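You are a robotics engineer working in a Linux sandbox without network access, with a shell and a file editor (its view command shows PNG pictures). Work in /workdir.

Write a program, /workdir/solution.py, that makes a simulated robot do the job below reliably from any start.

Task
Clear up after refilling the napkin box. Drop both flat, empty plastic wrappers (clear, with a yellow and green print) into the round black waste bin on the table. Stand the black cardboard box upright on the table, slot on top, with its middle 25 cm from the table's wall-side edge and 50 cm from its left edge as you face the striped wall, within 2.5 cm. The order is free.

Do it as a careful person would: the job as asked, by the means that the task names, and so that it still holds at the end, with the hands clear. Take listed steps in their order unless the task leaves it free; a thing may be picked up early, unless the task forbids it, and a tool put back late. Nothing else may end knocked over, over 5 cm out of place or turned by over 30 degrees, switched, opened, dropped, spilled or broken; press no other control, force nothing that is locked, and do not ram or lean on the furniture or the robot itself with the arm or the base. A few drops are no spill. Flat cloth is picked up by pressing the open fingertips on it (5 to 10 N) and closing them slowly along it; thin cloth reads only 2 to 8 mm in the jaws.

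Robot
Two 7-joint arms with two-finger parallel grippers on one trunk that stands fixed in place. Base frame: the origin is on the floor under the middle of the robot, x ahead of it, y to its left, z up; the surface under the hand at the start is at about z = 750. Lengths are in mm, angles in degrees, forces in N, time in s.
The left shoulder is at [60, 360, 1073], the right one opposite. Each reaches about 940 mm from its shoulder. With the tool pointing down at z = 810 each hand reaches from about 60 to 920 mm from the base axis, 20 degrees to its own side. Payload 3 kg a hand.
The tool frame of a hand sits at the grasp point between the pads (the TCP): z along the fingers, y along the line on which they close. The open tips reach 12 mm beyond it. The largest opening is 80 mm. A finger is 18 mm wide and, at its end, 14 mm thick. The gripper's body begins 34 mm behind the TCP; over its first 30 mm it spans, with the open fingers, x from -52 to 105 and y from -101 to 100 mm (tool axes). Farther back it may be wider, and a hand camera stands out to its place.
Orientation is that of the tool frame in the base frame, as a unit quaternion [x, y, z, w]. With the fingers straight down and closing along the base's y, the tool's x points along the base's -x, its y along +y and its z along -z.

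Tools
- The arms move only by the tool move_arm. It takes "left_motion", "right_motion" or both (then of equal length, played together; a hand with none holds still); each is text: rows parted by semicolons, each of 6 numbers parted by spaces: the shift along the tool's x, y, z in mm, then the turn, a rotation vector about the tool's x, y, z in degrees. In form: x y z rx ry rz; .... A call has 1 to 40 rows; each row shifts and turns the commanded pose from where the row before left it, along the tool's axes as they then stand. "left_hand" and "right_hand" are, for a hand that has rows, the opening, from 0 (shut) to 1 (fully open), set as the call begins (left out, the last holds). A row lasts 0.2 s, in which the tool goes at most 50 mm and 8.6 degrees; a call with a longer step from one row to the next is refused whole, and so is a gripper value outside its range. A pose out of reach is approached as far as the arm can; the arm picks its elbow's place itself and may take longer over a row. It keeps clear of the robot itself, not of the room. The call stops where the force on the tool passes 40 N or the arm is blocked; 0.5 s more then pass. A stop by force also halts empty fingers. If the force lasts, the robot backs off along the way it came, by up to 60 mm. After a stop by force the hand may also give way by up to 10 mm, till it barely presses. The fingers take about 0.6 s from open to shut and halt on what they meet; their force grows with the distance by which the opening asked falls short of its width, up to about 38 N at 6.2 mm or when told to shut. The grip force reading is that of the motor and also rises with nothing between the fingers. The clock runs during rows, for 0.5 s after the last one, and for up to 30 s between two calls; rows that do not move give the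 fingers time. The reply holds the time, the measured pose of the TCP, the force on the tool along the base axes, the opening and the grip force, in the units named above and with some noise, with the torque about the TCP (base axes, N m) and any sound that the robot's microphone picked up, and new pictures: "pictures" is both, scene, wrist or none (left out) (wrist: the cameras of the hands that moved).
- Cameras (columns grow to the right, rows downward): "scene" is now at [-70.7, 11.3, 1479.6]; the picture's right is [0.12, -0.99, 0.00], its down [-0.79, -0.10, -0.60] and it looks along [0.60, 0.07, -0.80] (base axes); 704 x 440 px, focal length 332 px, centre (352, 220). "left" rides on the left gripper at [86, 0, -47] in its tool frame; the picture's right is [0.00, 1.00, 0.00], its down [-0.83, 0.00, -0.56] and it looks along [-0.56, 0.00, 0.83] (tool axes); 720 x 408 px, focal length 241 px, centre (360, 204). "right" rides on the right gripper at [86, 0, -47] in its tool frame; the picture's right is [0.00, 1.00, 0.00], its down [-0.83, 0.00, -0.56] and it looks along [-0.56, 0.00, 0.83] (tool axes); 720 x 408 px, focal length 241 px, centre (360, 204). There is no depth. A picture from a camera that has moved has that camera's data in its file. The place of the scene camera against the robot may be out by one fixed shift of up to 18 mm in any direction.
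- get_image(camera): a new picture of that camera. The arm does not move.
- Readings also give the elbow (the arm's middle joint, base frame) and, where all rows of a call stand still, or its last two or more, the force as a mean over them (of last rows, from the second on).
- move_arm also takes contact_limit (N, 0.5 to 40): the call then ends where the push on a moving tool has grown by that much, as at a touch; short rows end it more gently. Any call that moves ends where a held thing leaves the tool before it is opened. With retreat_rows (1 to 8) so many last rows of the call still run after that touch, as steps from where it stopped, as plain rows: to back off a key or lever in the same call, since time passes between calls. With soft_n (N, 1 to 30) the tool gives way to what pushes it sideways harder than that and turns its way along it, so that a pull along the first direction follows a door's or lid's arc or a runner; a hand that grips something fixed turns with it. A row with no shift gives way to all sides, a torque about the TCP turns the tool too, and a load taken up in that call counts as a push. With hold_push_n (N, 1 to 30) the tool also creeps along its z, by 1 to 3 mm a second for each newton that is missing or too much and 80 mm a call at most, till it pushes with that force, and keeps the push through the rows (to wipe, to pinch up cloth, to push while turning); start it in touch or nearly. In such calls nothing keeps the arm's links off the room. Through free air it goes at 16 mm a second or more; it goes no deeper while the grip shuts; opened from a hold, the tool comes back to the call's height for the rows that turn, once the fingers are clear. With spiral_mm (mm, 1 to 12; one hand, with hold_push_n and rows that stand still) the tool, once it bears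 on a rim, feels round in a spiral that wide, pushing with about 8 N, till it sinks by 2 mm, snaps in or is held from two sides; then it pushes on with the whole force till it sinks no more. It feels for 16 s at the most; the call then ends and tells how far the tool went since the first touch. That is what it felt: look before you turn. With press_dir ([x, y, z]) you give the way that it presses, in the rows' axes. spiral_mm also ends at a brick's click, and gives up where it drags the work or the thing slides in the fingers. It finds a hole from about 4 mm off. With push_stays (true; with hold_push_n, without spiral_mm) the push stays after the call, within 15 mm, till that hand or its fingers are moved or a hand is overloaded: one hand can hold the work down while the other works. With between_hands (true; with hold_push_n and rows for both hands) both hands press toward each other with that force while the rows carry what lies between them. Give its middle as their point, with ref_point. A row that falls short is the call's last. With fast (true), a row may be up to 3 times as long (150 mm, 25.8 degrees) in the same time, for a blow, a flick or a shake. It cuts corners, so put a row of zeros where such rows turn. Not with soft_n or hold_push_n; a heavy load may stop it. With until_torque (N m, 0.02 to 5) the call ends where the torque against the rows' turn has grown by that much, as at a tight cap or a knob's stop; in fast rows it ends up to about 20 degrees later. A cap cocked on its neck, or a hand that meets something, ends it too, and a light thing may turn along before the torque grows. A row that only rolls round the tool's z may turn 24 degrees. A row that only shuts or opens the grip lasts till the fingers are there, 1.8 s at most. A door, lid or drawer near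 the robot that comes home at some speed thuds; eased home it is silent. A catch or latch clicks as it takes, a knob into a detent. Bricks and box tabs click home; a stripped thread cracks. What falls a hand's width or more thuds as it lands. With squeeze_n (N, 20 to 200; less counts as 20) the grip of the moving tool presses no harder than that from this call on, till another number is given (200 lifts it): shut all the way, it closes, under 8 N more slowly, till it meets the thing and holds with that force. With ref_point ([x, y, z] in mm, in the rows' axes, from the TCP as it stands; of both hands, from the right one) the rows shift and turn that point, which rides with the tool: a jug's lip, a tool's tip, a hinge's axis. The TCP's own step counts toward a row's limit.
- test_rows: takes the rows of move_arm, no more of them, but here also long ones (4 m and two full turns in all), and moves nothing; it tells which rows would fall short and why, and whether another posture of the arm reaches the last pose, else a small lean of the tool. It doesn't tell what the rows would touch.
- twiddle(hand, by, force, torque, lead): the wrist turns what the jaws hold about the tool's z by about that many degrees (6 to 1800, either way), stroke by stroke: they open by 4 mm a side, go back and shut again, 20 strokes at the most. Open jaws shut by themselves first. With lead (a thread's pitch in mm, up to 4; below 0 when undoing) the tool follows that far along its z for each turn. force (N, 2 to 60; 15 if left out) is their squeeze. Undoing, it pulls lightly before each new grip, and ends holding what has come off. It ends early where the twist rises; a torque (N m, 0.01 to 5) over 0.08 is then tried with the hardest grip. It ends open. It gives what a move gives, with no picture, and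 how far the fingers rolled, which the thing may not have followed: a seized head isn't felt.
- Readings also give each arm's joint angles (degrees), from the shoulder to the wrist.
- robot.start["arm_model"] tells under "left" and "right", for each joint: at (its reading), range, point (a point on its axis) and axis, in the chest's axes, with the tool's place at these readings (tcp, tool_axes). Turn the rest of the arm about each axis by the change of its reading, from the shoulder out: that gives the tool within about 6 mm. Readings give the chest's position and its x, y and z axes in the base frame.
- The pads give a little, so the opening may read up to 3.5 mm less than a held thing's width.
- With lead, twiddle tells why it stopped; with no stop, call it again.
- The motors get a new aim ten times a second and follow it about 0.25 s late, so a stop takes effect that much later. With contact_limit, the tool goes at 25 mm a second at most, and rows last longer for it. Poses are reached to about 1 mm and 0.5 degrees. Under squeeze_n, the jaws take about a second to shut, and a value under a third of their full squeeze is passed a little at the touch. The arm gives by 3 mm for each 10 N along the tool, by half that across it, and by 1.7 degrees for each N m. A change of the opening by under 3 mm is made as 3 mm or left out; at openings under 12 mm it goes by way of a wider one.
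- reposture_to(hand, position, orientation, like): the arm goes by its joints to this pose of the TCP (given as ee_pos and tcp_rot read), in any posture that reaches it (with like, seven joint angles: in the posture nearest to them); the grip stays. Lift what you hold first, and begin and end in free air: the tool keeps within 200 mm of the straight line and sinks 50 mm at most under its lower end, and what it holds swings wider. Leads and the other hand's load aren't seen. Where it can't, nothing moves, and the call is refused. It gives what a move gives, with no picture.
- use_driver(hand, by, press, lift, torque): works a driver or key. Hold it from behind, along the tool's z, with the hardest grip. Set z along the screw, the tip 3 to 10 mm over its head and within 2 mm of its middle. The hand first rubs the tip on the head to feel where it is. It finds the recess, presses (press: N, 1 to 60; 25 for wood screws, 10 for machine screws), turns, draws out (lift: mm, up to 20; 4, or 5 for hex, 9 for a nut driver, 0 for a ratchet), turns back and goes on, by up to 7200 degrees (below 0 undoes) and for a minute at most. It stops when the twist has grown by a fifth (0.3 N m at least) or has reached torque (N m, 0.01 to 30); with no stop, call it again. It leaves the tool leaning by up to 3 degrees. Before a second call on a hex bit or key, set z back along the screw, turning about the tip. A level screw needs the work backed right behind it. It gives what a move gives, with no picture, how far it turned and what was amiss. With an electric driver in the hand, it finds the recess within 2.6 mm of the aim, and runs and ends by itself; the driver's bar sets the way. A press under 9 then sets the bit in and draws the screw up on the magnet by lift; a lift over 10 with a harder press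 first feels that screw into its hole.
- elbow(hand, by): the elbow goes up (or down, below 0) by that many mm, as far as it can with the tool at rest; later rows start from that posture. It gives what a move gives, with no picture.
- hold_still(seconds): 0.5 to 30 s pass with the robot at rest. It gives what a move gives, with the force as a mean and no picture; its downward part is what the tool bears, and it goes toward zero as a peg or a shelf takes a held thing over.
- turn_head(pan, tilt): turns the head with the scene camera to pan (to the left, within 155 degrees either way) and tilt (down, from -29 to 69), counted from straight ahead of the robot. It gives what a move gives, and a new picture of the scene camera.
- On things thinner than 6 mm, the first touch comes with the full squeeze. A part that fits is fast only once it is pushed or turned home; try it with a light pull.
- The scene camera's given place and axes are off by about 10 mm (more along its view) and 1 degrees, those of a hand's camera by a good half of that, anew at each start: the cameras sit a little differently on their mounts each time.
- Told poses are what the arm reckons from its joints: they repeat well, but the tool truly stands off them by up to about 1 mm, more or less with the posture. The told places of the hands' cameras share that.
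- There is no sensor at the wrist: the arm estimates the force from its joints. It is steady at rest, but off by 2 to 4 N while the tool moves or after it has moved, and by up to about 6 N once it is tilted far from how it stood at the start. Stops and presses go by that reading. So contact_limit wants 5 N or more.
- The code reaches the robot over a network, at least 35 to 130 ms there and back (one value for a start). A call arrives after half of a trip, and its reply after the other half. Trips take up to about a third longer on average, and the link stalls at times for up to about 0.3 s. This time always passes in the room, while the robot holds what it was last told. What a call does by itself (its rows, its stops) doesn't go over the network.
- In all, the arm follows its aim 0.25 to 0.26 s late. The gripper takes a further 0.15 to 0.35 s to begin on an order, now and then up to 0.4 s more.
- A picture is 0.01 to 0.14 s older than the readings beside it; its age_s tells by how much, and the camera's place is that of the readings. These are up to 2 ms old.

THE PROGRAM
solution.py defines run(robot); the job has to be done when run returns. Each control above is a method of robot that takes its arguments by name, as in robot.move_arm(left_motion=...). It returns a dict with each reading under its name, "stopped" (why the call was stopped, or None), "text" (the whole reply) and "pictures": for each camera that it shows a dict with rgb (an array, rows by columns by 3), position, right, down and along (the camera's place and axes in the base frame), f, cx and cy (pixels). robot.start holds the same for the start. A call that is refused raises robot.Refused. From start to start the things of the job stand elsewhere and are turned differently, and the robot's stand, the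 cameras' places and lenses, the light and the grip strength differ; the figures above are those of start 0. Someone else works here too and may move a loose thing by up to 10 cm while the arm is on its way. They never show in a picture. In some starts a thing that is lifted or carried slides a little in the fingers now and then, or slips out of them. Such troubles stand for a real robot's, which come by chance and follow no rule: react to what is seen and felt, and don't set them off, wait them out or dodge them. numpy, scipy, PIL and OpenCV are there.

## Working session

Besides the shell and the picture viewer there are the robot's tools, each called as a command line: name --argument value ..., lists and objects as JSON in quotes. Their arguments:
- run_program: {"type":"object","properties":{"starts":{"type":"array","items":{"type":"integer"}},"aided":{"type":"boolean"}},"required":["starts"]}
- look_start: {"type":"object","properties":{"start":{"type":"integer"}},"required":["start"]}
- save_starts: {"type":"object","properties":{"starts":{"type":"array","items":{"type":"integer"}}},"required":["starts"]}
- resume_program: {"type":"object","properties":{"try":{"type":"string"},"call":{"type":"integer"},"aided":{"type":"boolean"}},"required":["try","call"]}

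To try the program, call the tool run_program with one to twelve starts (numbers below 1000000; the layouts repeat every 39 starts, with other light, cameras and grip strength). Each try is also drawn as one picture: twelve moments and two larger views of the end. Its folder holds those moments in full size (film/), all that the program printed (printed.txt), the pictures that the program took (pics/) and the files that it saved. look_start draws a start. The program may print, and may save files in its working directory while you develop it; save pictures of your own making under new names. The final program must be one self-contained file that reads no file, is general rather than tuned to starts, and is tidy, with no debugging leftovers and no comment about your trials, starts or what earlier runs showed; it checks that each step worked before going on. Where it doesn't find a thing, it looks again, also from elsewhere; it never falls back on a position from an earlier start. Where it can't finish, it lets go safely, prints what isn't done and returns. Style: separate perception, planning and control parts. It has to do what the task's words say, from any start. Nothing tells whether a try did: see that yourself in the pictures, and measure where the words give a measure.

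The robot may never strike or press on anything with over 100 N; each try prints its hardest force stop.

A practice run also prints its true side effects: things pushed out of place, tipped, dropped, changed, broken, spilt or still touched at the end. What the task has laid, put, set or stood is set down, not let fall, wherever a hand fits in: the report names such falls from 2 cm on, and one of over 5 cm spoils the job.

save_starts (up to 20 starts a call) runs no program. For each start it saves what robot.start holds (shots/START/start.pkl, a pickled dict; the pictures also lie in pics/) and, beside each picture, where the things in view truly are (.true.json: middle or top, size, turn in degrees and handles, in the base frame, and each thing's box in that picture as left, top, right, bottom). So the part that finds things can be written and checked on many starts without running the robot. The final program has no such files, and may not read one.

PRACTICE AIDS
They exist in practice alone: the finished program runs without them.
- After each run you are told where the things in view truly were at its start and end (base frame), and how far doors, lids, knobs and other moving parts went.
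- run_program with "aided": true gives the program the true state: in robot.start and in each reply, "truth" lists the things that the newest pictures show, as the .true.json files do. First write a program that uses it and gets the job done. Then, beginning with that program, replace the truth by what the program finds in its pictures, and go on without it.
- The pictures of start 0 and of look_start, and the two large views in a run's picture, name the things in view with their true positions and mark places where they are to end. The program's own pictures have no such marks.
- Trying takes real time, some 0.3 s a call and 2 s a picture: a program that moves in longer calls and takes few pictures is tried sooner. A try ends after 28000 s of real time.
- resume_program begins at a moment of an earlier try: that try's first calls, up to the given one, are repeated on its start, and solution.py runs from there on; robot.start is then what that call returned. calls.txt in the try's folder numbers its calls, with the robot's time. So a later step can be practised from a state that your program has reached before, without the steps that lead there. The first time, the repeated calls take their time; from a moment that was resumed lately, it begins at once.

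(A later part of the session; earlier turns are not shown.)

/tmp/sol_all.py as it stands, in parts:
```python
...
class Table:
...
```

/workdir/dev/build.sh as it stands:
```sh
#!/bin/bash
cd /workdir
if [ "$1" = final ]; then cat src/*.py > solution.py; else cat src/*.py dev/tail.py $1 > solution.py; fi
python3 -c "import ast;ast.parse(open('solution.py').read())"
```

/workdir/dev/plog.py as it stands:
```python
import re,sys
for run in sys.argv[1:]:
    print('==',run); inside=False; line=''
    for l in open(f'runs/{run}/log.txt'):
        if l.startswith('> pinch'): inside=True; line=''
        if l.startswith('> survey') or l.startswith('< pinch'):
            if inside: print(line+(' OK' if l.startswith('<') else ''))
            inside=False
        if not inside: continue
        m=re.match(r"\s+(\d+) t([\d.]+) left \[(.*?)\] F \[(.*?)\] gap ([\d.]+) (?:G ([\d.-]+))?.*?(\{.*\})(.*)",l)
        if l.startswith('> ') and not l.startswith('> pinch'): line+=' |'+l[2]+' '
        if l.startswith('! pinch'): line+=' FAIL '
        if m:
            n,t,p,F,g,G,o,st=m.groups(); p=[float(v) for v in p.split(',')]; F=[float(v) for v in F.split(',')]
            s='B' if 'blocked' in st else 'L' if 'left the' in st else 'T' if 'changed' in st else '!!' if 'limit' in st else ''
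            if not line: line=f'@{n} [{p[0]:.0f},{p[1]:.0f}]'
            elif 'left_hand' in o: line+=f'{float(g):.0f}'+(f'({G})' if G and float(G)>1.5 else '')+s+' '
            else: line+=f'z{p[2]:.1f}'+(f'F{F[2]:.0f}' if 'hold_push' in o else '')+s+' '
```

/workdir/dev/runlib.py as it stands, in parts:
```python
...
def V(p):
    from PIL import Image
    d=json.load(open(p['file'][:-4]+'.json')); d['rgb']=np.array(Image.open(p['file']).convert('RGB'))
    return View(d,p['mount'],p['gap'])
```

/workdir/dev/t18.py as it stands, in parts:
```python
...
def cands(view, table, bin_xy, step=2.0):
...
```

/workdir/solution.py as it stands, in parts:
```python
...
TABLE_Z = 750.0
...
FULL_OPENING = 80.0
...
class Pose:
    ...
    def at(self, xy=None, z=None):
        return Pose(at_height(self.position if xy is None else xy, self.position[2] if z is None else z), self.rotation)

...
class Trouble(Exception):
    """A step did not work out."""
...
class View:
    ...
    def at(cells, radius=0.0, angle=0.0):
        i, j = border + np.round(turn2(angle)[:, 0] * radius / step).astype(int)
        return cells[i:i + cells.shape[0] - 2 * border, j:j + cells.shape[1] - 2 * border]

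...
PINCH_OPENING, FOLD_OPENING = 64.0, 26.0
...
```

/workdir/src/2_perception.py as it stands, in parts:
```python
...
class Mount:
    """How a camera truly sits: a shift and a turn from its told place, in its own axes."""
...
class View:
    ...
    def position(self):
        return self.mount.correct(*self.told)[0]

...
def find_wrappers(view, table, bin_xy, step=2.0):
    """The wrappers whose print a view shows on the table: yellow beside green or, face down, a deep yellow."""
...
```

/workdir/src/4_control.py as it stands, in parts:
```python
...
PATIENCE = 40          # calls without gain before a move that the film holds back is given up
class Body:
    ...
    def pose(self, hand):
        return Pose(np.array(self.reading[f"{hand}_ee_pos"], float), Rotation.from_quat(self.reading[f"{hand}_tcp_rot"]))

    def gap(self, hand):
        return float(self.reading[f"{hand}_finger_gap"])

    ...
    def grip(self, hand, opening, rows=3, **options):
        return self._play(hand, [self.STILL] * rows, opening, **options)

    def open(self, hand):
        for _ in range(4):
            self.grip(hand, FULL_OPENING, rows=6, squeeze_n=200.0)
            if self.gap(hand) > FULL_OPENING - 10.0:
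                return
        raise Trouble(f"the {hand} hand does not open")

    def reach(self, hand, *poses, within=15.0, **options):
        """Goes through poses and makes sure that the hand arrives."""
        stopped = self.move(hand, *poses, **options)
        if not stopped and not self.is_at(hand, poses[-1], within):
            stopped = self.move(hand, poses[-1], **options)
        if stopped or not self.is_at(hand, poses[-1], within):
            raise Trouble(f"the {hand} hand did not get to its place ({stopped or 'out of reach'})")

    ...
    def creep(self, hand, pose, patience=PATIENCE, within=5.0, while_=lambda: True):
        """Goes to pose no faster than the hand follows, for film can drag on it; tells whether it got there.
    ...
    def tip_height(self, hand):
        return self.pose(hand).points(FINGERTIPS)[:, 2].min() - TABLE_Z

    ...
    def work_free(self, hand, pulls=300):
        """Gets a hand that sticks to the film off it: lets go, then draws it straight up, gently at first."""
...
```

```bash
cd /workdir && python3 dev/plog.py $(ls runs | grep -E "^06[67]_") | sed -e 's/|c z.*OK/OK/' | cut -c1-150 | grep -v "^==" | awk '{n=gsub(/T /,"T "); if ($0 ~ /FAIL/ || n>1 || $0 !~ /\|e  OK/) print; else k++} END{print k, "plain"}'; dev/build.sh final; sed -n '/^# Control/,$p' solution.py
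```

```text
@40 [360,482] |t z784.9 z766.2T  |g z766.0F5 52(16.8)  |e 51(18.1) 51(17.7) 51(16.7) 51(16.7) 50(15.9) 50(18.2) 50(17.7) 50(17.4) 50(17.1) 49(18.0) 49
@91 [444,148] |t z785.6 z763.4T  |g z763.4F4 27 z769.8 0(8.9)  |e  |c  FAIL  |w 64  |c z778.2 z796.7 z832.2 z860.3 z1125.1 
@90 [373,303] |t z785.1 z765.8T  |g z765.7F4 26 z770.2 0(2.5)  |e  |c  FAIL  |w 64  |c z779.8 z797.9 z833.8 z859.6 z1125.5 
58 plain
# Control
# ======================================================================================

GENTLE_SQUEEZE = 20.0
FILM_GAP = (0.7, 8.0)  # what the shut jaws read with a fold between them
PATIENCE = 40          # calls without gain before a move that the film holds back is given up


class Body:
    """The robot's controls, in terms of poses in the base frame."""
    MAX_ROWS, MAX_STRIDE, MAX_TURN = 40, 48.0, 8.2
    MIN_PACE, MAX_PACE = 1.5, 30.0
    STILL = np.zeros(6)

    def __init__(self, robot):
        self.robot = robot
        self.reading = robot.start
        self.pace = self.MIN_PACE  # of creep, in mm a row
        self.mounts = {camera: Mount() for camera in ("scene", "left", "right")}

    def pose(self, hand):
        return Pose(np.array(self.reading[f"{hand}_ee_pos"], float), Rotation.from_quat(self.reading[f"{hand}_tcp_rot"]))

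    def gap(self, hand):
        return float(self.reading[f"{hand}_finger_gap"])

    def is_at(self, hand, pose, within):
        return np.linalg.norm(self.pose(hand).position - pose.position) <= within

    def view(self, camera, reading=None):
        """A camera's picture out of a reading, or a new one."""
        picture = (reading or self.robot.get_image(camera=camera))["pictures"][camera]
        return View(picture, self.mounts[camera], None if camera == "scene" else self.gap(camera))

    def turn_head(self, pan, tilt):
        return self.view("scene", self.robot.turn_head(pan=pan, tilt=tilt))

    def _rows(self, hand, poses, stride):
        here, rows = self.pose(hand), []
        for pose in poses:
            shift, turn = pose.position - here.position, (here.rotation.inv() * pose.rotation).as_rotvec(degrees=True)
            count = max(1, int(np.ceil(max(np.linalg.norm(shift) / stride, np.linalg.norm(turn) / self.MAX_TURN))))
            for k in range(count):
                axes = here.rotation * Rotation.from_rotvec(turn * k / count, degrees=True)
                rows.append(np.r_[axes.inv().apply(shift), turn] / count)
            here = pose
        return rows

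    def _play(self, hand, rows, opening=None, **options):
        """Runs rows; tells why they were stopped, or None."""
        if opening is not None:
            options[f"{hand}_hand"] = float(np.clip(opening / FULL_OPENING, 0.0, 1.0))
        for first_row in range(0, len(rows), self.MAX_ROWS):
            text = "; ".join(" ".join(f"{value:.3f}" for value in row) for row in rows[first_row:first_row + self.MAX_ROWS])
            try:
                self.reading = self.robot.move_arm(**{f"{hand}_motion": text}, **options)
            except self.robot.Refused as refusal:
                raise Trouble(f"a move was refused ({refusal})") from refusal
            if self.reading["stopped"]:
                break
        return self.reading["stopped"]

    def move(self, hand, *poses, stride=MAX_STRIDE, rest=0, **options):
        """Goes through poses, stride mm a row, and stands still for rest rows."""
        return self._play(hand, self._rows(hand, poses, stride) + [self.STILL] * rest, **options)

    def grip(self, hand, opening, rows=3, **options):
        return self._play(hand, [self.STILL] * rows, opening, **options)

    def open(self, hand):
        for _ in range(4):
            self.grip(hand, FULL_OPENING, rows=6, squeeze_n=200.0)
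            if self.gap(hand) > FULL_OPENING - 10.0:
                return
        raise Trouble(f"the {hand} hand does not open")

    def reach(self, hand, *poses, within=15.0, **options):
        """Goes through poses and makes sure that the hand arrives."""
        stopped = self.move(hand, *poses, **options)
        if not stopped and not self.is_at(hand, poses[-1], within):
            stopped = self.move(hand, poses[-1], **options)
        if stopped or not self.is_at(hand, poses[-1], within):
            raise Trouble(f"the {hand} hand did not get to its place ({stopped or 'out of reach'})")

    def travel(self, hand, pose, **options):
        """Goes to pose over the top of everything on the table, and comes to rest there."""
        here = self.pose(hand)
        way = [here.at(z=TRAVEL_Z)] if here.position[2] < TRAVEL_Z - 40.0 else []
        way += [pose.at(z=TRAVEL_Z)] if pose.position[2] < TRAVEL_Z - 40.0 else []
        self.reach(hand, *way, pose, rest=3, **options)

    def feel(self, hand, pose, force=5.0, stride=2.0, **options):
        """Goes slowly toward pose; tells whether a touch ended the move."""
        return bool(self.move(hand, pose, stride=stride, contact_limit=force, **options))

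    def creep(self, hand, pose, patience=PATIENCE, within=5.0, while_=lambda: True):
        """Goes to pose no faster than the hand follows, for film can drag on it; tells whether it got there.

        It gives up after so many calls in a row (patience) that have not gained 2 mm."""
        best, idle = np.inf, 0
        while while_() and idle <= patience:
            here = self.pose(hand)
            way = here.way_to(pose)
            if way <= within:
                return True
            best, idle = (way, 0) if way < best - 2.0 else (best, idle + 1)
            reach = min(way, self.pace * (6 if self.pace < self.MAX_PACE else 20))
            step = here.toward(pose, reach / way)
            guard = {"contact_limit": 15.0} if self.pace <= 5.0 else {}
            stopped = self.move(hand, step, stride=self.pace, **guard)
            lags = stopped or not self.is_at(hand, step, 3.0 + 0.05 * reach)
            self.pace = self.MIN_PACE if lags else min(2.0 * self.pace, self.MAX_PACE)
        return False

    def tip_height(self, hand):
        return self.pose(hand).points(FINGERTIPS)[:, 2].min() - TABLE_Z

    def touch_down(self, hand, pose):
        """Lowers the fingertips onto the table at pose; tells whether they got there."""
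        self.move(hand, pose.raised(24.0), stride=8.0)
        for _ in range(PATIENCE):
            if self.feel(hand, pose.raised(-8.0)) and self.tip_height(hand) < 5.5:
                break
        return self.tip_height(hand) < 10.0 and self.is_at(hand, pose, 30.0)

    def gather(self, hand, opening, push):
        """Presses the fingertips on the table and closes them along it; tells whether they got to the opening."""
        press = {"hold_push_n": push, "press_dir": self.pose(hand).rotation.inv().apply(DOWN).tolist()}
        self.grip(hand, None, **press)
        self.grip(hand, opening, squeeze_n=GENTLE_SQUEEZE, **press)
        return self.gap(hand) <= opening + 4.0

    def ease_shut(self, hand):
        """Shuts jaws that the film holds back, without pressing; with a fold drawn up they leave the table."""
        best, idle = self.gap(hand), 0
        while self.gap(hand) > FILM_GAP[1] and idle <= PATIENCE:
            folded = self.gap(hand) < FOLD_OPENING + 10.0
            rise = np.clip(11.0 - self.tip_height(hand), 0.0, 6.0) if folded else 0.0
            self.move(hand, self.pose(hand).raised(rise), stride=1.0, rest=15,
                      opening=0.0 if folded else FOLD_OPENING, squeeze_n=GENTLE_SQUEEZE)
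            best, idle = (self.gap(hand), 0) if self.gap(hand) < best - 1.0 else (best, idle + 1)
        self.pace = self.MIN_PACE

    def work_free(self, hand, pulls=300):
        """Gets a hand that sticks to the film off it: lets go, then draws it straight up, gently at first."""
        if self.tip_height(hand) > 60.0:
            return
        above = self.pose(hand).at(z=TABLE_Z + 110.0)
        for _ in range(8):
            if self.gap(hand) < PINCH_OPENING - 4.0:
                self.grip(hand, PINCH_OPENING, rows=8, squeeze_n=200.0)
        for pull in range(pulls):
            if self.creep(hand, above, patience=PATIENCE if pull == 0 else 0):
                return
            self.move(hand, self.pose(hand).raised(40.0), stride=8.0 if pull < 20 else 40.0, rest=10)
        raise Trouble(f"the {hand} hand is stuck")


# ======================================================================================
# The job
# ======================================================================================

def first(*options):
    """The first of the options that is not None; those that are functions are called in turn."""
    for option in options:
        value = option() if callable(option) else option
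        if value is not None:
            return value
    return None


class Lookout:
    """Takes the cameras to where they see the things, and keeps the layout up to date."""
    HEAD_POSES = ((5.0, 50.0), (25.0, 55.0), (-20.0, 50.0), (0.0, 65.0))
    OVERVIEWS = (Pose.down((500.0, 30.0, 1270.0), -10.0, -22.0), Pose.down((600.0, 400.0, 1230.0), 0.0, -22.0))
    TURNED_VIEWS = (Pose.down((600.0, 150.0, 1130.0), -80.0, -15.0), Pose.down((620.0, 330.0, 1130.0), 70.0, -15.0))
    FURTHER_VIEWS = (Pose.down((730.0, 330.0, 1150.0), 0.0, -10.0), Pose.down((400.0, 500.0, 1230.0), 0.0, -30.0),
                     Pose.down((400.0, 100.0, 1230.0), -30.0, -30.0), Pose.down((640.0, 0.0, 1200.0), -30.0, -5.0))

    def __init__(self, body, layout):
        self.body, self.layout = body, layout
        self.watch_offset = np.zeros(2)  # from what the right camera makes of the bin to what the left one does

    def look_from(self, pose):
        self.body.travel("left", pose, opening=FULL_OPENING, within=40.0)
        return self.body.view("left")

    def post_watch(self):
        """Takes the right hand aside, looking at the bin; the head's camera first tells where that is."""
        if self.layout.bin is None:
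            self.layout.bin = first(find_bin(self.body.view("scene")),
                                    *(lambda head=head: find_bin(self.body.turn_head(*head)) for head in self.HEAD_POSES))
        if self.layout.bin is None:
            raise Trouble("the waste bin was not found")
        post = watch_pose(self.layout.bin)
        if self.body.pose("right").way_to(post) > 45.0:
            self.body.travel("right", post, opening=FULL_OPENING)

    def measure_table(self):
        """Learns how the left camera sits, then where the table's edges are; gives the views taken."""
        views = [self.look_from(pose) for pose in self.OVERVIEWS[:1] + self.TURNED_VIEWS + self.OVERVIEWS[1:]]
        for pose in self.FURTHER_VIEWS + (None,):
            fitted = fit_mount(views)
            if not fitted:
                self.body.mounts["left"].error = np.zeros(6)
            self.layout.table = find_table(views)
            if pose is None or fitted and self.layout.table is not None:
                break
            views.append(self.look_from(pose))
        if self.layout.table is None:
            raise Trouble("the table's edges were not found")
        return views

    def survey(self, wrappers_expected):
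        """Renews the layout from the left hand's views, with further ones while something is missing."""
        layout = self.layout
        self.post_watch()
        views = self.measure_table() if layout.table is None else [self.look_from(pose) for pose in self.OVERVIEWS]
        self.place_bin(views[0])
        layout.flowers = first(find_flowers(views[0], layout.table), layout.flowers)
        for pose in self.FURTHER_VIEWS + (None,):
            layout.box = self.box_in(views)
            layout.wrappers = merged([find_wrappers(view, layout.table, layout.bin) for view in views])
            if pose is None or layout.box is not None and len(layout.wrappers) >= wrappers_expected:
                break
            views.append(self.look_from(pose))
        if layout.box is None:
            raise Trouble("the box was not found")

    def place_bin(self, view):
        watch = self.body.view("right")
        watched = first(find_bin(watch, self.layout.bin, 180.0), lambda: find_bin(watch))
        seen = find_bin(view, self.layout.bin, 180.0) if watched is None else find_bin(view, watched, 40.0)
        if seen is not None and watched is not None:
            self.watch_offset = seen - watched
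        self.layout.bin = first(seen, watched, self.layout.bin)

    def bin_shift(self):
        """Renews the bin's place from the right hand's camera; tells how far it is from the last one."""
        before = self.layout.bin
        seen = find_bin(self.body.view("right"), before - self.watch_offset, 150.0)
        if seen is not None:
            self.layout.bin = seen + self.watch_offset
        return distance(self.layout.bin, before)

    def box_in(self, views):
        """The box, from the view that is the most nearly over it."""
        known = first(self.layout.box, *(lambda view=view: find_box(view) for view in views))
        if known is None:
            return None
        views = sorted(views, key=lambda view: distance(view.position, known.xy))
        return first(*(lambda view=view: find_box(view, known.xy, 30.0, [known.yaw]) for view in views[:2]),
                     *(lambda view=view: find_box(view) for view in views))

    def look_into_bin(self):
        """Tells whether the right hand's camera sees print in the bin, and where on its rim (or None)."""
        if not self.body.is_at("left", self.OVERVIEWS[-1], 40.0):  # out of the right hand's way
            self.body.travel("left", self.OVERVIEWS[-1], within=40.0)
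        target, views = at_height(self.layout.bin, BIN_TOP), []
        for side in (-45.0, 45.0):
            self.body.travel("right", viewpoint("right", target + [0.0, side, 0.0], 260.0, 0.0), within=40.0)
            views.append(self.body.view("right"))
        self.post_watch()
        middle = first(find_bin(views[0], self.layout.bin, 40.0), self.layout.bin)
        return any(shows_print_in_bin(view, middle) for view in views), find_lodged(views, middle)


class Job:
    WRAPPERS = 2
    ROUNDS = 24
    AIM = 10.0  # the box is slid again while it is farther than this from its place

    def __init__(self, robot):
        self.body = Body(robot)
        self.layout = Layout()
        self.lookout = Lookout(self.body, self.layout)
        self.dropped = 0
        self.bin_checked = True
        self.failures = Counter()
        self.slides = 0
        self.sweeps = 0
        self.picked_at = None

    # ---- the box

    def box_error(self):
        return distance(self.layout.box.xy, self.layout.table.goal)

    def hover_over_slot(self):
        """Brings the fingers over the slot, planning anew if the box or the bin has been moved."""
        body, layout = self.body, self.layout
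        for _ in range(4):
            hold, route = plan_slide(layout)
            body.travel("left", hold.pose(layout.box).raised(150.0), opening=hold.entering)
            for height in (60.0, None):
                box = find_box(body.view("left"), layout.box.xy, 20.0, [layout.box.yaw])
                if self.lookout.bin_shift() > 20.0 or box is None or not box.is_near(layout.box):
                    break
                layout.box = box
                if height is None:
                    return hold, [box.xy] + route[1:]
                body.reach("left", hold.pose(box).raised(height), stride=24.0, rest=3)
            target = at_height(layout.box.xy, BOX_TOP)
            view = self.lookout.look_from(viewpoint("left", target, 380.0, bearing("left", target)))
            layout.box = self.lookout.box_in([view])
            if layout.box is None:
                raise Trouble("the box is no longer where it was")
        raise Trouble("the box could not be approached")

    def slide_box(self):
        body, layout = self.body, self.layout
        self.slides += 1
        hold, route = self.hover_over_slot()
        yaw, pose = layout.box.yaw, hold.pose(layout.box)
        body.reach("left", pose.raised(22.0), stride=20.0, within=2.5)
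        try:
            if body.feel("left", pose) and body.pose("left").position[2] > SLOT_Z + 4.0:
                raise Trouble("the fingers did not go into the slot")
            if not box_is_at(body.view("left"), layout.box):
                raise Trouble("the box is not round the fingers")
            layout.box = Box(route[-1], yaw)
            body.grip("left", hold.sliding, rows=2)
            body.reach("left", *(hold.pose(Box(xy, yaw)) for xy in route[1:]), stride=14.0, within=4.0)
            if hold.sliding > hold.entering:
                nudges = [layout.box.point(SLOT_PLAY * way) for way in ((1, 0), (0, 1), (-1, 0), (0, -1), (0, 0))]
                body.reach("left", *(hold.pose(Box(xy, yaw)) for xy in nudges), stride=3.0, within=4.0)
        finally:
            body.grip("left", hold.entering, rows=2)
            body.reach("left", body.pose("left").raised(40.0), stride=10.0)

    # ---- the wrappers

    def hover_over_wrapper(self, wrapper):
        """Brings the open fingers over the wrapper, following it if it has been moved."""
        body, layout = self.body, self.layout
        for look in range(4):
            pose = plan_pinch(wrapper, layout, self.failures["pinch"])
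            body.travel("left", pose.raised(150.0), opening=PINCH_OPENING)
            seen = find_wrappers(body.view("left"), layout.table, layout.bin)
            again = min(seen, key=lambda other: distance(other.print_xy, wrapper.print_xy), default=None)
            if again is None or distance(again.print_xy, wrapper.print_xy) > 160.0:
                raise Trouble("a wrapper is no longer where it was")
            if distance(again.print_xy, wrapper.print_xy) < 20.0 + 10.0 * look:
                return pose, wrapper
            wrapper = again
        raise Trouble("a wrapper could not be approached")

    def pinch(self, pose):
        """Presses the fingertips on the film, draws up a fold, shuts on it clear of the table and lifts it."""
        body, attempt = self.body, self.failures["pinch"]
        self.failures["pinch"] += 1
        body.reach("left", pose.raised(70.0), within=10.0)
        if not body.touch_down("left", pose):
            raise Trouble("the fingertips did not get down on a wrapper")
        if body.gather("left", FOLD_OPENING, push=(4.5, 6.0, 5.0)[attempt % 3]):
            body.feel("left", body.pose("left").raised(6.0), force=15.0)
            body.grip("left", 0.0, squeeze_n=GENTLE_SQUEEZE)
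        body.ease_shut("left")
        if not body.creep("left", pose.at(z=TRAVEL_Z), within=30.0, while_=self.holds_film):
            raise Trouble("the fingers did not get hold of a wrapper")
        self.failures["pinch"] = 0
        self.picked_at = pose

    def holds_film(self):
        return FILM_GAP[0] < self.body.gap("left") <= FILM_GAP[1]

    def carry(self, *poses, within=30.0):
        for pose in poses:
            if not self.body.creep("left", pose, within=within, while_=self.holds_film):
                raise Trouble("the hand did not get over the bin" if self.holds_film() else "a wrapper slipped out of the jaws")

    def carry_to_bin(self, held):
        """Brings the wrapper over the bin's mouth, following the bin if it has been moved."""
        body = self.body
        self.lookout.bin_shift()
        for _ in range(6):
            self.lookout.post_watch()
            release = plan_release(self.layout.bin, held)
            self.carry(body.pose("left").at(z=TRAVEL_Z), *carry_route(body.pose("left"), over(release), self.layout))
            if self.lookout.bin_shift() < 15.0:
                self.carry(release.raised(45.0), within=8.0)
                if self.lookout.bin_shift() < 15.0:
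                    return release
        raise Trouble("the bin does not stay in its place")

    def bin_wrapper(self, wrapper):
        body = self.body
        pose, wrapper = self.hover_over_wrapper(wrapper)
        self.pinch(pose)
        self.bin_checked = False
        release = self.carry_to_bin(held=0.8 * pose.rotation.inv().apply(at_height(wrapper.xy - pose.position[:2], 0.0)))
        body.feel("left", release, stride=4.0)
        body.open("left")
        self.dropped += 1
        body.reach("left", release.raised(45.0), over(release), stride=20.0, within=40.0)

    def sweep_into_bin(self, lodged):
        """Sweeps a wrapper that lies on the rim into the bin's mouth and pokes it down."""
        body = self.body
        self.sweeps += 1
        outside, middle, deepest = plan_sweep(self.layout.bin, lodged)
        body.travel("left", outside, opening=FULL_OPENING, within=40.0)
        if body.feel("left", middle, force=8.0, stride=5.0):
            raise Trouble("the fingers caught on something over the bin")
        body.feel("left", deepest, stride=4.0)
        body.reach("left", deepest.raised(45.0), over(deepest), stride=20.0, within=40.0)

    # ---- the whole

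    def open_steps(self):
        """Looks the table over; gives what is left to do, by name, the most pressing first."""
        layout, steps = self.layout, {}
        self.lookout.survey(self.WRAPPERS - self.dropped)
        if not self.bin_checked:
            filled, lodged = self.lookout.look_into_bin()
            if self.dropped and not filled and lodged is None:
                self.dropped = 0
                self.lookout.survey(self.WRAPPERS)
            self.dropped = max(self.dropped, int(filled))
            self.bin_checked = lodged is None
            if lodged is not None and self.sweeps < 4:
                steps["wrapper on the rim"] = partial(self.sweep_into_bin, lodged)
        blocking = [wrapper for wrapper in layout.wrappers if in_the_way(wrapper, layout.box, layout.table.goal)]
        if blocking:
            steps["wrapper in the way"] = partial(self.bin_wrapper, blocking[0])
        if self.box_error() > (self.AIM if self.slides < 4 else PLACE_TOLERANCE - 7.0):
            steps["box"] = self.slide_box
        for wrapper in sorted(layout.wrappers, key=lambda wrapper: wrapper.xy[0]):
            steps[f"wrapper near {np.round(wrapper.xy, -2)}"] = partial(self.bin_wrapper, wrapper)
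        return steps

    def let_go(self):
        """Lays down what the left hand holds and takes it clear."""
        body = self.body
        body.work_free("left")
        if self.holds_film() and self.picked_at is not None:
            body.travel("left", self.picked_at.raised(45.0))
        if body.gap("left") <= FILM_GAP[1]:
            body.open("left")
        here = body.pose("left")
        body.move("left", here.at(z=max(here.position[2], TRAVEL_Z)), stride=24.0)

    def undone(self):
        layout = self.layout
        if layout.table is None or layout.box is None or self.box_error() > PLACE_TOLERANCE:
            yield "the box is not on its place"
        if layout.wrappers or self.dropped < self.WRAPPERS or not self.bin_checked:
            yield "not both wrappers are known to be in the bin"

    def do(self):
        for _ in range(self.ROUNDS):
            name = "survey"
            try:
                steps = self.open_steps()
                if not steps:
                    break
                name = min(steps, key=lambda name: self.failures[name] // 2)
                steps[name]()
            except Trouble as trouble:
                print(f"Trouble ({name}): {trouble}")
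                self.failures[name] += 1
                try:
                    self.let_go()
                except Trouble as worse:
                    print("Giving up:", worse)
                    break
        undone = list(self.undone())
        print("Not done: " + "; ".join(undone) if undone else "Done.")


def run(robot):
    Job(robot).do()
```

```bash
cd /workdir && python3 dev/plog.py 066_start1056 | sed -n 2p | cut -c1-900; python3 - <<'EOF'
p='src/4_control.py'; s=open(p).read()
old=s[s.index('    def work_free('):]
new='''    def work_free(self, hand):
        """Takes a hand that is down on the table off it: lets go, then draws it gently straight up."""
        if self.tip_height(hand) < 60.0:
            self.open(hand, PINCH_OPENING)
            if not self.creep(hand, self.pose(hand).at(z=TABLE_Z + 110.0)):
                raise Trouble(f"the {hand} hand is stuck")
'''
s=s.replace(old,new)
old=s[s.index('    def open(self'):s.index('    def reach(self')]
new='''    def open(self, hand, opening=FULL_OPENING):
        for _ in range(PATIENCE):
            self.grip(hand, opening, rows=6, squeeze_n=FULL_SQUEEZE)
            if self.gap(hand) > opening - 10.0:
                return
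        raise Trouble(f"the {hand} hand does not open")

'''
s=s.replace(old,new)
s=s.replace('GENTLE_SQUEEZE = 20.0\n','GENTLE_SQUEEZE, FULL_SQUEEZE = 20.0, 200.0\n')
s=s.replace('PATIENCE = 40 ','PATIENCE = 80 ')
old=s[s.index('    def creep(self'):s.index('            here = self.pose(hand)\n            way = here.way_to')]
new='''    def creep(self, hand, pose, within=5.0, while_=lambda: True):
        """Goes to pose no faster than the hand follows, for film can drag on it; tells whether it got there."""
        best, idle = np.inf, 0
        while while_() and idle <= PATIENCE:
'''
s=s.replace(old,new)
open(p,'w').write(s)
EOF
dev/build.sh final && python3 - <<'EOF'
import ast,re
src=open('/workdir/solution.py').read(); t=ast.parse(src)
names=set()
for n in ast.walk(t):
    if isinstance(n,(ast.FunctionDef,ast.ClassDef)): names.add(n.name)
    if isinstance(n,ast.Name) and isinstance(n.ctx,ast.Store) and n.id.isupper(): names.add(n.id)
    if isinstance(n,ast.alias): names.add(n.asname or n.name)
print('unused:',[n for n in names if len(re.findall(r'\b'+re.escape(n)+r'\b',src))<2])
print('long lines:',sum(len(l)>130 for l in src.split('\n')), 'lines',src.count('\n'))
print([l for l in src.split('\n') if re.search(r'open\(|truth|start\b|debug|_log|trial|seen in',l)])
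EOF
rm -rf /tmp/src_v4; cp -r src /tmp/src_v4
```

```text
@40 [360,482] |t z784.9 z766.2T  |g z766.0F5 52(16.8)  |e 51(18.1) 51(17.7) 51(16.7) 51(16.7) 50(15.9) 50(18.2) 50(17.7) 50(17.4) 50(17.1) 49(18.0) 49(16.8) 48(17.5) 48(16.2) 48(18.2) 48(17.5) 25L 2(18.8)  |c z781.0 z798.7 z835.3 z907.3 z1051.8 z1124.8  OK
unused: ['run']
long lines: 2 lines 1262
['            trial = Mount(error)', '            return np.concatenate([np.einsum("ni,nij->nj", a.on_table(in_a, trial) - b.on_table(in_b, trial), weights).ravel()', '    for wrapper in sorted((wrapper for seen in sightings for wrapper in seen), key=lambda wrapper: abs(wrapper.area - PRINT_AREA)):', 'def carry_route(start, end, layout):', '    """The poses from start to end, by a bend if that keeps the load from passing over the box or the flowers."""', '        route = [start.position[:2], bend, end.position[:2]]', '    middle = (start.position[:2] + end.position[:2]) / 2', '    return start.toward(end, 0.5).at(bend, TRAVEL_Z), end', '        self.reading = robot.start', '    def open(self, hand, opening=FULL_OPENING):', '            self.open(hand, PINCH_OPENING)', '        body.open("left")', '            body.open("left")']
```

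run_program --starts '[129,130,131,132,133,134,135,136,137,138,139,140]'

```text
start 129: the program ran to its end; ended at 167 s after 98 calls; force stops 0; side effects: none; picture: runs/069_start129/film.png
truly, at the start (base frame, mm): spare 12-napkin pack wrapper middle [411.0, 429.0, 753.0]; waste bin middle [568.0, -223.0, 883.0], turned 155.0 degrees; 36-napkin pack wrapper middle [641.0, 440.0, 759.0]; slotted cardboard box middle [598.0, 141.0, 791.0], turned 0.0 degrees; table top [750.0, 70.0, 750.0], turned -90.0 degrees; tuck tab middle [516.0, 141.0, 829.0], turned to 3.1 degrees (shut 0.0, open 80.0)
truly, at the end (base frame, mm): waste bin middle [568.0, -223.0, 883.0], turned 155.0 degrees; slotted cardboard box middle [767.0, 200.0, 791.0], turned 0.0 degrees; table top [750.0, 70.0, 750.0], turned -90.0 degrees
truly, parts that move: tuck tab turns from 0 (shut) to 80 (open) degrees: 3.1 at the start, 3.1 to 3.1 on the way, 3.1 at the end; box end flap turns from 0 (shut) to 90 (open) degrees: 0 at the start, 0 to 0 on the way, -0 at the end
Done.

start 130: the program ran to its end; ended at 174 s after 98 calls; force stops 0; side effects: none; picture: runs/069_start130/film.png
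truly, at the start (base frame, mm): spare 12-napkin pack wrapper middle [361.0, 379.0, 753.0]; waste bin middle [351.0, -270.0, 883.0], turned -90.0 degrees; 36-napkin pack wrapper middle [591.0, 390.0, 759.0]; slotted cardboard box middle [323.0, 24.0, 791.0], turned 0.0 degrees; table top [700.0, 21.0, 750.0], turned -90.0 degrees
truly, at the end (base frame, mm): waste bin middle [351.0, -270.0, 883.0], turned -90.0 degrees; 36-napkin pack wrapper middle [347.0, -264.0, 816.0]; slotted cardboard box middle [720.0, 148.0, 791.0], turned 0.0 degrees; table top [700.0, 21.0, 750.0], turned -90.0 degrees
truly, parts that move: box end flap turns from 0 (shut) to 90 (open) degrees: 0 at the start, 0 to 0 on the way, -0 at the end; tuck tab turns from 0 (shut) to 80 (open) degrees: 3.1 at the start, 3.1 to 3.1 on the way, 3.1 at the end
Done.

start 131: the program ran to its end; ended at 167 s after 98 calls; force stops 0; side effects: none; picture: runs/069_start131/film.png
truly, at the start (base frame, mm): spare 12-napkin pack wrapper middle [361.0, 479.0, 753.0]; waste bin middle [509.0, -54.0, 883.0], turned -160.0 degrees; 36-napkin pack wrapper middle [591.0, 490.0, 759.0]; slotted cardboard box middle [497.0, 282.0, 791.0], turned 0.0 degrees; table top [700.0, 120.0, 750.0], turned -90.0 degrees
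truly, at the end (base frame, mm): waste bin middle [509.0, -54.0, 883.0], turned -160.0 degrees; 36-napkin pack wrapper middle [502.0, -39.0, 807.0]; slotted cardboard box middle [720.0, 248.0, 791.0], turned 0.0 degrees; table top [700.0, 120.0, 750.0], turned -90.0 degrees; tuck tab middle [638.0, 248.0, 829.0], turned to 3.1 degrees (shut 0.0, open 80.0)
truly, parts that move: tuck tab turns from 0 (shut) to 80 (open) degrees: 3.1 at the start, 3.1 to 3.1 on the way, 3.1 at the end; box end flap turns from 0 (shut) to 90 (open) degrees: 0 at the start, 0 to 0 on the way, -0 at the end; front dust flap turns from 0 (shut) to 120 (open) degrees: 1.5 at the start, 1.5 to 1.5 on the way, 1.5 at the end
Done.

start 132: the program ran to its end; ended at 201 s after 116 calls; force stops 0; side effects: none; picture: runs/069_start132/film.png
truly, at the start (base frame, mm): spare 12-napkin pack wrapper middle [361.0, 479.0, 753.0]; waste bin middle [343.0, -170.0, 883.0], turned -90.0 degrees; 36-napkin pack wrapper middle [591.0, 490.0, 759.0]; slotted cardboard box middle [266.0, 126.0, 791.0], turned 0.0 degrees; table top [700.0, 120.0, 750.0], turned -90.0 degrees; artificial rose bunch middle [691.0, 55.0, 879.0], turned -90.0 degrees
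truly, at the end (base frame, mm): spare 12-napkin pack wrapper middle [348.0, -187.0, 772.0]; waste bin middle [343.0, -170.0, 883.0], turned -90.0 degrees; 36-napkin pack wrapper middle [327.0, -154.0, 826.0]; slotted cardboard box middle [721.0, 248.0, 791.0], turned -1.0 degrees; table top [700.0, 120.0, 750.0], turned -90.0 degrees
truly, parts that move: box end flap turns from 0 (shut) to 90 (open) degrees: 0 at the start, 0 to 0 on the way, -0 at the end; tuck tab turns from 0 (shut) to 80 (open) degrees: 3.1 at the start, 3.1 to 3.1 on the way, 3.1 at the end
Done.

start 133: the program ran to its end; ended at 177 s after 98 calls; force stops 0; side effects: none; picture: runs/069_start133/film.png
truly, at the start (base frame, mm): spare 12-napkin pack wrapper middle [361.0, 479.0, 753.0]; waste bin middle [364.0, -170.0, 883.0], turned -90.0 degrees; 36-napkin pack wrapper middle [591.0, 490.0, 759.0]; slotted cardboard box middle [377.0, 32.0, 791.0], turned 0.0 degrees; table top [700.0, 121.0, 750.0], turned -90.0 degrees; artificial rose bunch middle [712.0, 56.0, 879.0], turned -90.0 degrees
truly, at the end (base frame, mm): waste bin middle [364.0, -170.0, 883.0], turned -90.0 degrees; 36-napkin pack wrapper middle [368.0, -164.0, 822.0]; slotted cardboard box middle [717.0, 247.0, 791.0], turned 0.0 degrees; table top [700.0, 121.0, 750.0], turned -90.0 degrees
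truly, parts that move: box end flap turns from 0 (shut) to 90 (open) degrees: 0 at the start, 0 to 0 on the way, -0 at the end; tuck tab turns from 0 (shut) to 80 (open) degrees: 3.1 at the start, 3.1 to 3.1 on the way, 3.1 at the end
Done.

start 134: the program ran to its end; ended at 192 s after 117 calls; force stops 0; side effects: none; picture: runs/069_start134/film.png
truly, at the start (base frame, mm): spare 12-napkin pack wrapper middle [361.0, 429.0, 753.0]; waste bin middle [465.0, -124.0, 883.0], turned -27.0 degrees; 36-napkin pack wrapper middle [591.0, 440.0, 759.0]; slotted cardboard box middle [334.0, 232.0, 791.0], turned 0.0 degrees; table top [700.0, 70.0, 750.0], turned -90.0 degrees
truly, at the end (base frame, mm): waste bin middle [465.0, -124.0, 883.0], turned -27.0 degrees; 36-napkin pack wrapper middle [453.0, -133.0, 805.0]; slotted cardboard box middle [721.0, 197.0, 791.0], turned 0.0 degrees; table top [700.0, 70.0, 750.0], turned -90.0 degrees
truly, parts that move: box end flap turns from 0 (shut) to 90 (open) degrees: 0 at the start, 0 to 0 on the way, -0 at the end; tuck tab turns from 0 (shut) to 80 (open) degrees: 3.1 at the start, 3.1 to 3.1 on the way, 3.1 at the end
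Done.

start 135: the program ran to its end; ended at 173 s after 98 calls; force stops 0; side effects: none; picture: runs/069_start135/film.png
truly, at the start (base frame, mm): spare 12-napkin pack wrapper middle [411.0, 479.0, 753.0]; waste bin middle [531.0, -203.0, 883.0], turned -77.0 degrees; 36-napkin pack wrapper middle [641.0, 490.0, 759.0]; slotted cardboard box middle [433.0, 216.0, 791.0], turned 0.0 degrees; table top [750.0, 120.0, 750.0], turned -90.0 degrees
truly, at the end (base frame, mm): waste bin middle [531.0, -203.0, 883.0], turned -77.0 degrees; 36-napkin pack wrapper middle [511.0, -222.0, 854.0]; slotted cardboard box middle [766.0, 247.0, 791.0], turned 0.0 degrees; table top [750.0, 120.0, 750.0], turned -90.0 degrees
truly, parts that move: box end flap turns from 0 (shut) to 90 (open) degrees: 0 at the start, 0 to 0 on the way, -0 at the end; tuck tab turns from 0 (shut) to 80 (open) degrees: 3.1 at the start, 3.1 to 3.1 on the way, 3.1 at the end
Done.

start 136: the program ran to its end; ended at 171 s after 98 calls; force stops 0; side effects: none; picture: runs/069_start136/film.png
truly, at the start (base frame, mm): spare 12-napkin pack wrapper middle [361.0, 479.0, 753.0]; waste bin middle [457.0, -197.0, 883.0], turned -79.0 degrees; 36-napkin pack wrapper middle [591.0, 490.0, 759.0]; slotted cardboard box middle [515.0, 274.0, 791.0], turned 0.0 degrees; table top [700.0, 120.0, 750.0], turned -90.0 degrees
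truly, at the end (base frame, mm): waste bin middle [457.0, -197.0, 883.0], turned -79.0 degrees; 36-napkin pack wrapper middle [458.0, -184.0, 818.0]; slotted cardboard box middle [721.0, 248.0, 791.0], turned 0.0 degrees; table top [700.0, 120.0, 750.0], turned -90.0 degrees
truly, parts that move: box end flap turns from 0 (shut) to 90 (open) degrees: 0 at the start, 0 to 0 on the way, -0 at the end; front dust flap turns from 0 (shut) to 120 (open) degrees: 1.5 at the start, 1.5 to 1.5 on the way, 1.5 at the end; tuck tab turns from 0 (shut) to 80 (open) degrees: 3.1 at the start, 3.1 to 3.1 on the way, 3.1 at the end
Done.

start 137: the program ran to its end; ended at 172 s after 98 calls; force stops 0; side effects: none; picture: runs/069_start137/film.png
truly, at the start (base frame, mm): spare 12-napkin pack wrapper middle [411.0, 479.0, 753.0]; waste bin middle [529.0, -175.0, 883.0], turned 101.0 degrees; 36-napkin pack wrapper middle [641.0, 490.0, 759.0]; slotted cardboard box middle [413.0, 275.0, 791.0], turned 0.0 degrees; table top [750.0, 120.0, 750.0], turned -90.0 degrees
truly, at the end (base frame, mm): waste bin middle [529.0, -175.0, 883.0], turned 101.0 degrees; slotted cardboard box middle [770.0, 249.0, 791.0], turned 0.0 degrees; table top [750.0, 120.0, 750.0], turned -90.0 degrees
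truly, parts that move: box end flap turns from 0 (shut) to 90 (open) degrees: 0 at the start, 0 to 0 on the way, -0 at the end; tuck tab turns from 0 (shut) to 80 (open) degrees: 3.1 at the start, 3.1 to 3.1 on the way, 3.1 at the end
Done.

start 138: the program ran to its end; ended at 191 s after 104 calls; force stops 0; side effects: none; picture: runs/069_start138/film.png
truly, at the start (base frame, mm): spare 12-napkin pack wrapper middle [361.0, 479.0, 753.0]; waste bin middle [499.0, -203.0, 883.0], turned 179.0 degrees; 36-napkin pack wrapper middle [591.0, 490.0, 759.0]; slotted cardboard box middle [333.0, 171.0, 791.0], turned 0.0 degrees; table top [700.0, 120.0, 750.0], turned -90.0 degrees
truly, at the end (base frame, mm): waste bin middle [499.0, -203.0, 883.0], turned 179.0 degrees; 36-napkin pack wrapper middle [501.0, -193.0, 818.0]; slotted cardboard box middle [722.0, 248.0, 791.0], turned -1.0 degrees; table top [700.0, 120.0, 750.0], turned -90.0 degrees; tuck tab middle [640.0, 249.0, 829.0], turned to 3.1 degrees (shut 0.0, open 80.0)
truly, parts that move: box end flap turns from 0 (shut) to 90 (open) degrees: 0 at the start, 0 to 0 on the way, -0 at the end; front dust flap turns from 0 (shut) to 120 (open) degrees: 1.5 at the start, 1.5 to 1.5 on the way, 1.5 at the end; tuck tab turns from 0 (shut) to 80 (open) degrees: 3.1 at the start, 3.1 to 3.1 on the way, 3.1 at the end
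Done.

start 139: the program ran to its end; ended at 220 s after 132 calls; force stops 0; side effects: none; picture: runs/069_start139/film.png
truly, at the start (base frame, mm): spare 12-napkin pack wrapper middle [361.0, 479.0, 753.0]; waste bin middle [482.0, -169.0, 883.0], turned 180.0 degrees; 36-napkin pack wrapper middle [591.0, 490.0, 759.0]; slotted cardboard box middle [321.0, 243.0, 791.0], turned 0.0 degrees; table top [700.0, 120.0, 750.0], turned -90.0 degrees
truly, at the end (base frame, mm): waste bin middle [482.0, -169.0, 883.0], turned 180.0 degrees; 36-napkin pack wrapper middle [482.0, -159.0, 819.0]; slotted cardboard box middle [720.0, 248.0, 791.0], turned 0.0 degrees; table top [700.0, 120.0, 750.0], turned -90.0 degrees; tuck tab middle [638.0, 247.0, 829.0], turned to 3.1 degrees (shut 0.0, open 80.0)
truly, parts that move: box end flap turns from 0 (shut) to 90 (open) degrees: 0 at the start, 0 to 0 on the way, -0 at the end; tuck tab turns from 0 (shut) to 80 (open) degrees: 3.1 at the start, 3.1 to 3.1 on the way, 3.1 at the end
Trouble (wrapper near [500. 600.]): a wrapper is no longer where it was
Trouble (wrapper near [500. 600.]): a wrapper is no longer where it was
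Done.

start 140: the program ran to its end; ended at 172 s after 98 calls; force stops 0; side effects: none; picture: runs/069_start140/film.png
truly, at the start (base frame, mm): spare 12-napkin pack wrapper middle [361.0, 429.0, 753.0]; waste bin middle [462.0, -122.0, 883.0], turned -118.0 degrees; 36-napkin pack wrapper middle [591.0, 440.0, 759.0]; slotted cardboard box middle [500.0, 219.0, 791.0], turned 0.0 degrees; table top [700.0, 70.0, 750.0], turned -90.0 degrees; tuck tab middle [418.0, 219.0, 829.0], turned to 3.1 degrees (shut 0.0, open 80.0)
truly, at the end (base frame, mm): waste bin middle [462.0, -122.0, 883.0], turned -118.0 degrees; 36-napkin pack wrapper middle [461.0, -109.0, 803.0]; slotted cardboard box middle [722.0, 198.0, 791.0], turned 0.0 degrees; table top [700.0, 70.0, 750.0], turned -90.0 degrees
truly, parts that move: tuck tab turns from 0 (shut) to 80 (open) degrees: 3.1 at the start, 3.1 to 3.1 on the way, 3.1 at the end; box end flap turns from 0 (shut) to 90 (open) degrees: 0 at the start, 0 to 0 on the way, -0 at the end; front dust flap turns from 0 (shut) to 120 (open) degrees: 1.5 at the start, 1.5 to 1.5 on the way, 1.5 at the end
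Done.
```

```bash
cd /workdir && cat > dev/t24.py <<'EOF'
from t18 import *
from PIL import Image
run=sys.argv[1]; table=Table(np.array(eval(sys.argv[2]),float)+[20,130]+np.array([250,500]),0.0); b=np.array(eval(sys.argv[3]),float)
bad=[]
for f in sorted(glob.glob(f'/workdir/runs/{run}/pics/*left.png'),key=lambda f:int(os.path.basename(f).split('_')[0])):
    v=V(dict(file=f,mount=Mount(),gap=80))
    W=find_wrappers(v,table,b)
    print(os.path.basename(f),v.position.round(),[(w.print_xy.round().tolist(),int(w.area)) for w in W],v.wood.round())
    if any(w.print_xy[1]>540 and w.print_xy[0]<560 for w in W):
        bad.append(f)
        for c in cands(v,table,b): print('     ',c['xy'].round(),'a%.2f gr%.0f g%.2f rg%.2f bg%.2f'%(c['area'],c['green'],c['g'],c['rg'],c['bg']))
if bad:
    I=Image.new('RGB',(1440,408))
    for i,f in enumerate(bad[:2]): I.paste(Image.open(f),(720*i,0))
    I.save('/workdir/view/fp.png')
EOF
cd dev && python3 t24.py 069_start139 "(700,120)" "(482,-169)"
```

```text
000_left.png [ 485.  355. 1339.] [([628.0, 502.0], 13040)] [73. 57. 40.]
005_left.png [ 438.   42. 1346.] [([637.0, 511.0], 14424), ([362.0, 448.0], 13876)] [88. 71. 51.]
007_left.png [ 587.  220. 1199.] [] [76. 61. 42.]
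010_left.png [ 595.  264. 1198.] [([628.0, 500.0], 14524), ([349.0, 430.0], 11572)] [98. 79. 58.]
012_left.png [ 538.  401. 1307.] [([477.0, 539.0], 102328)] [85. 68. 50.]
017_left.png [ 264.  205. 1041.] [([365.0, 451.0], 12708)] [83. 65. 43.]
020_left.png [264. 204. 952.] [([366.0, 457.0], 12244)] [85. 67. 46.]
025_left.png [264. 204. 892.] [] [57. 44. 30.]
032_left.png [ 438.   43. 1346.] [([635.0, 516.0], 13232), ([372.0, 447.0], 10848)] [101.  82.  60.]
035_left.png [ 538.  400. 1306.] [([426.0, 554.0], 71656), ([632.0, 501.0], 14724)] [81. 66. 49.]
      [426. 554.] a1.96 gr1370 g3.29 rg0.98 bg0.69
      [632. 501.] a1.08 gr2020 g3.80 rg1.05 bg0.68
038_left.png [ 426.  333. 1028.] [] [76. 60. 40.]
042_left.png [427. 331. 937.] [] [83. 66. 44.]
047_left.png [428. 331. 878.] [] [63. 55. 43.]
056_left.png [ 439.   43. 1347.] [([637.0, 511.0], 14456), ([364.0, 447.0], 14724)] [89. 72. 54.]
059_left.png [ 538.  401. 1306.] [([444.0, 556.0], 125000)] [86. 70. 54.]
      [444. 556.] a6.09 gr2850 g2.71 rg1.08 bg0.81
      [ 660. -412.] a0.10 gr0 g2.91 rg1.06 bg0.83
      [ 874. -204.] a0.09 gr0 g2.19 rg1.08 bg0.82
062_left.png [313. 455. 991.] [([360.0, 445.0], 12556)] [87. 69. 49.]
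093_left.png [ 439.   42. 1346.] [([638.0, 511.0], 14524)] [80. 66. 48.]
095_left.png [ 537.  401. 1306.] [([451.0, 576.0], 106260)] [81. 67. 50.]
      [451. 576.] a4.45 gr1800 g2.53 rg1.10 bg0.82
      [ 870. -131.] a0.10 gr652 g2.45 rg0.98 bg0.81
      [ 874. -202.] a0.09 gr0 g2.20 rg1.08 bg0.81
105_left.png [378. 530. 959.] [([637.0, 486.0], 10776)] [105.  83.  55.]
108_left.png [ 440.   42. 1347.] [([638.0, 511.0], 14560)] [88. 72. 53.]
111_left.png [ 536.  401. 1307.] [([451.0, 576.0], 107004)] [83. 68. 52.]
      [451. 576.] a6.08 gr1730 g2.62 rg1.09 bg0.82
      [ 878. -202.] a0.12 gr0 g2.18 rg1.08 bg0.82
      [ 665. -415.] a0.12 gr0 g2.98 rg1.05 bg0.83
114_left.png [378. 532. 960.] [([645.0, 485.0], 13956)] [97. 76. 51.]
118_left.png [ 442.   41. 1346.] [([638.0, 511.0], 14532)] [86. 70. 52.]
120_left.png [ 540.  401. 1306.] [([454.0, 576.0], 108372)] [74. 61. 46.]
      [454. 576.] a4.87 gr1896 g2.56 rg1.09 bg0.82
123_left.png [513. 473. 959.] [([634.0, 498.0], 14196)] [86. 67. 45.]
151_left.png [ 438.   41. 1348.] [] [90. 73. 54.]
153_left.png [ 537.  401. 1307.] [] [84. 69. 52.]
```

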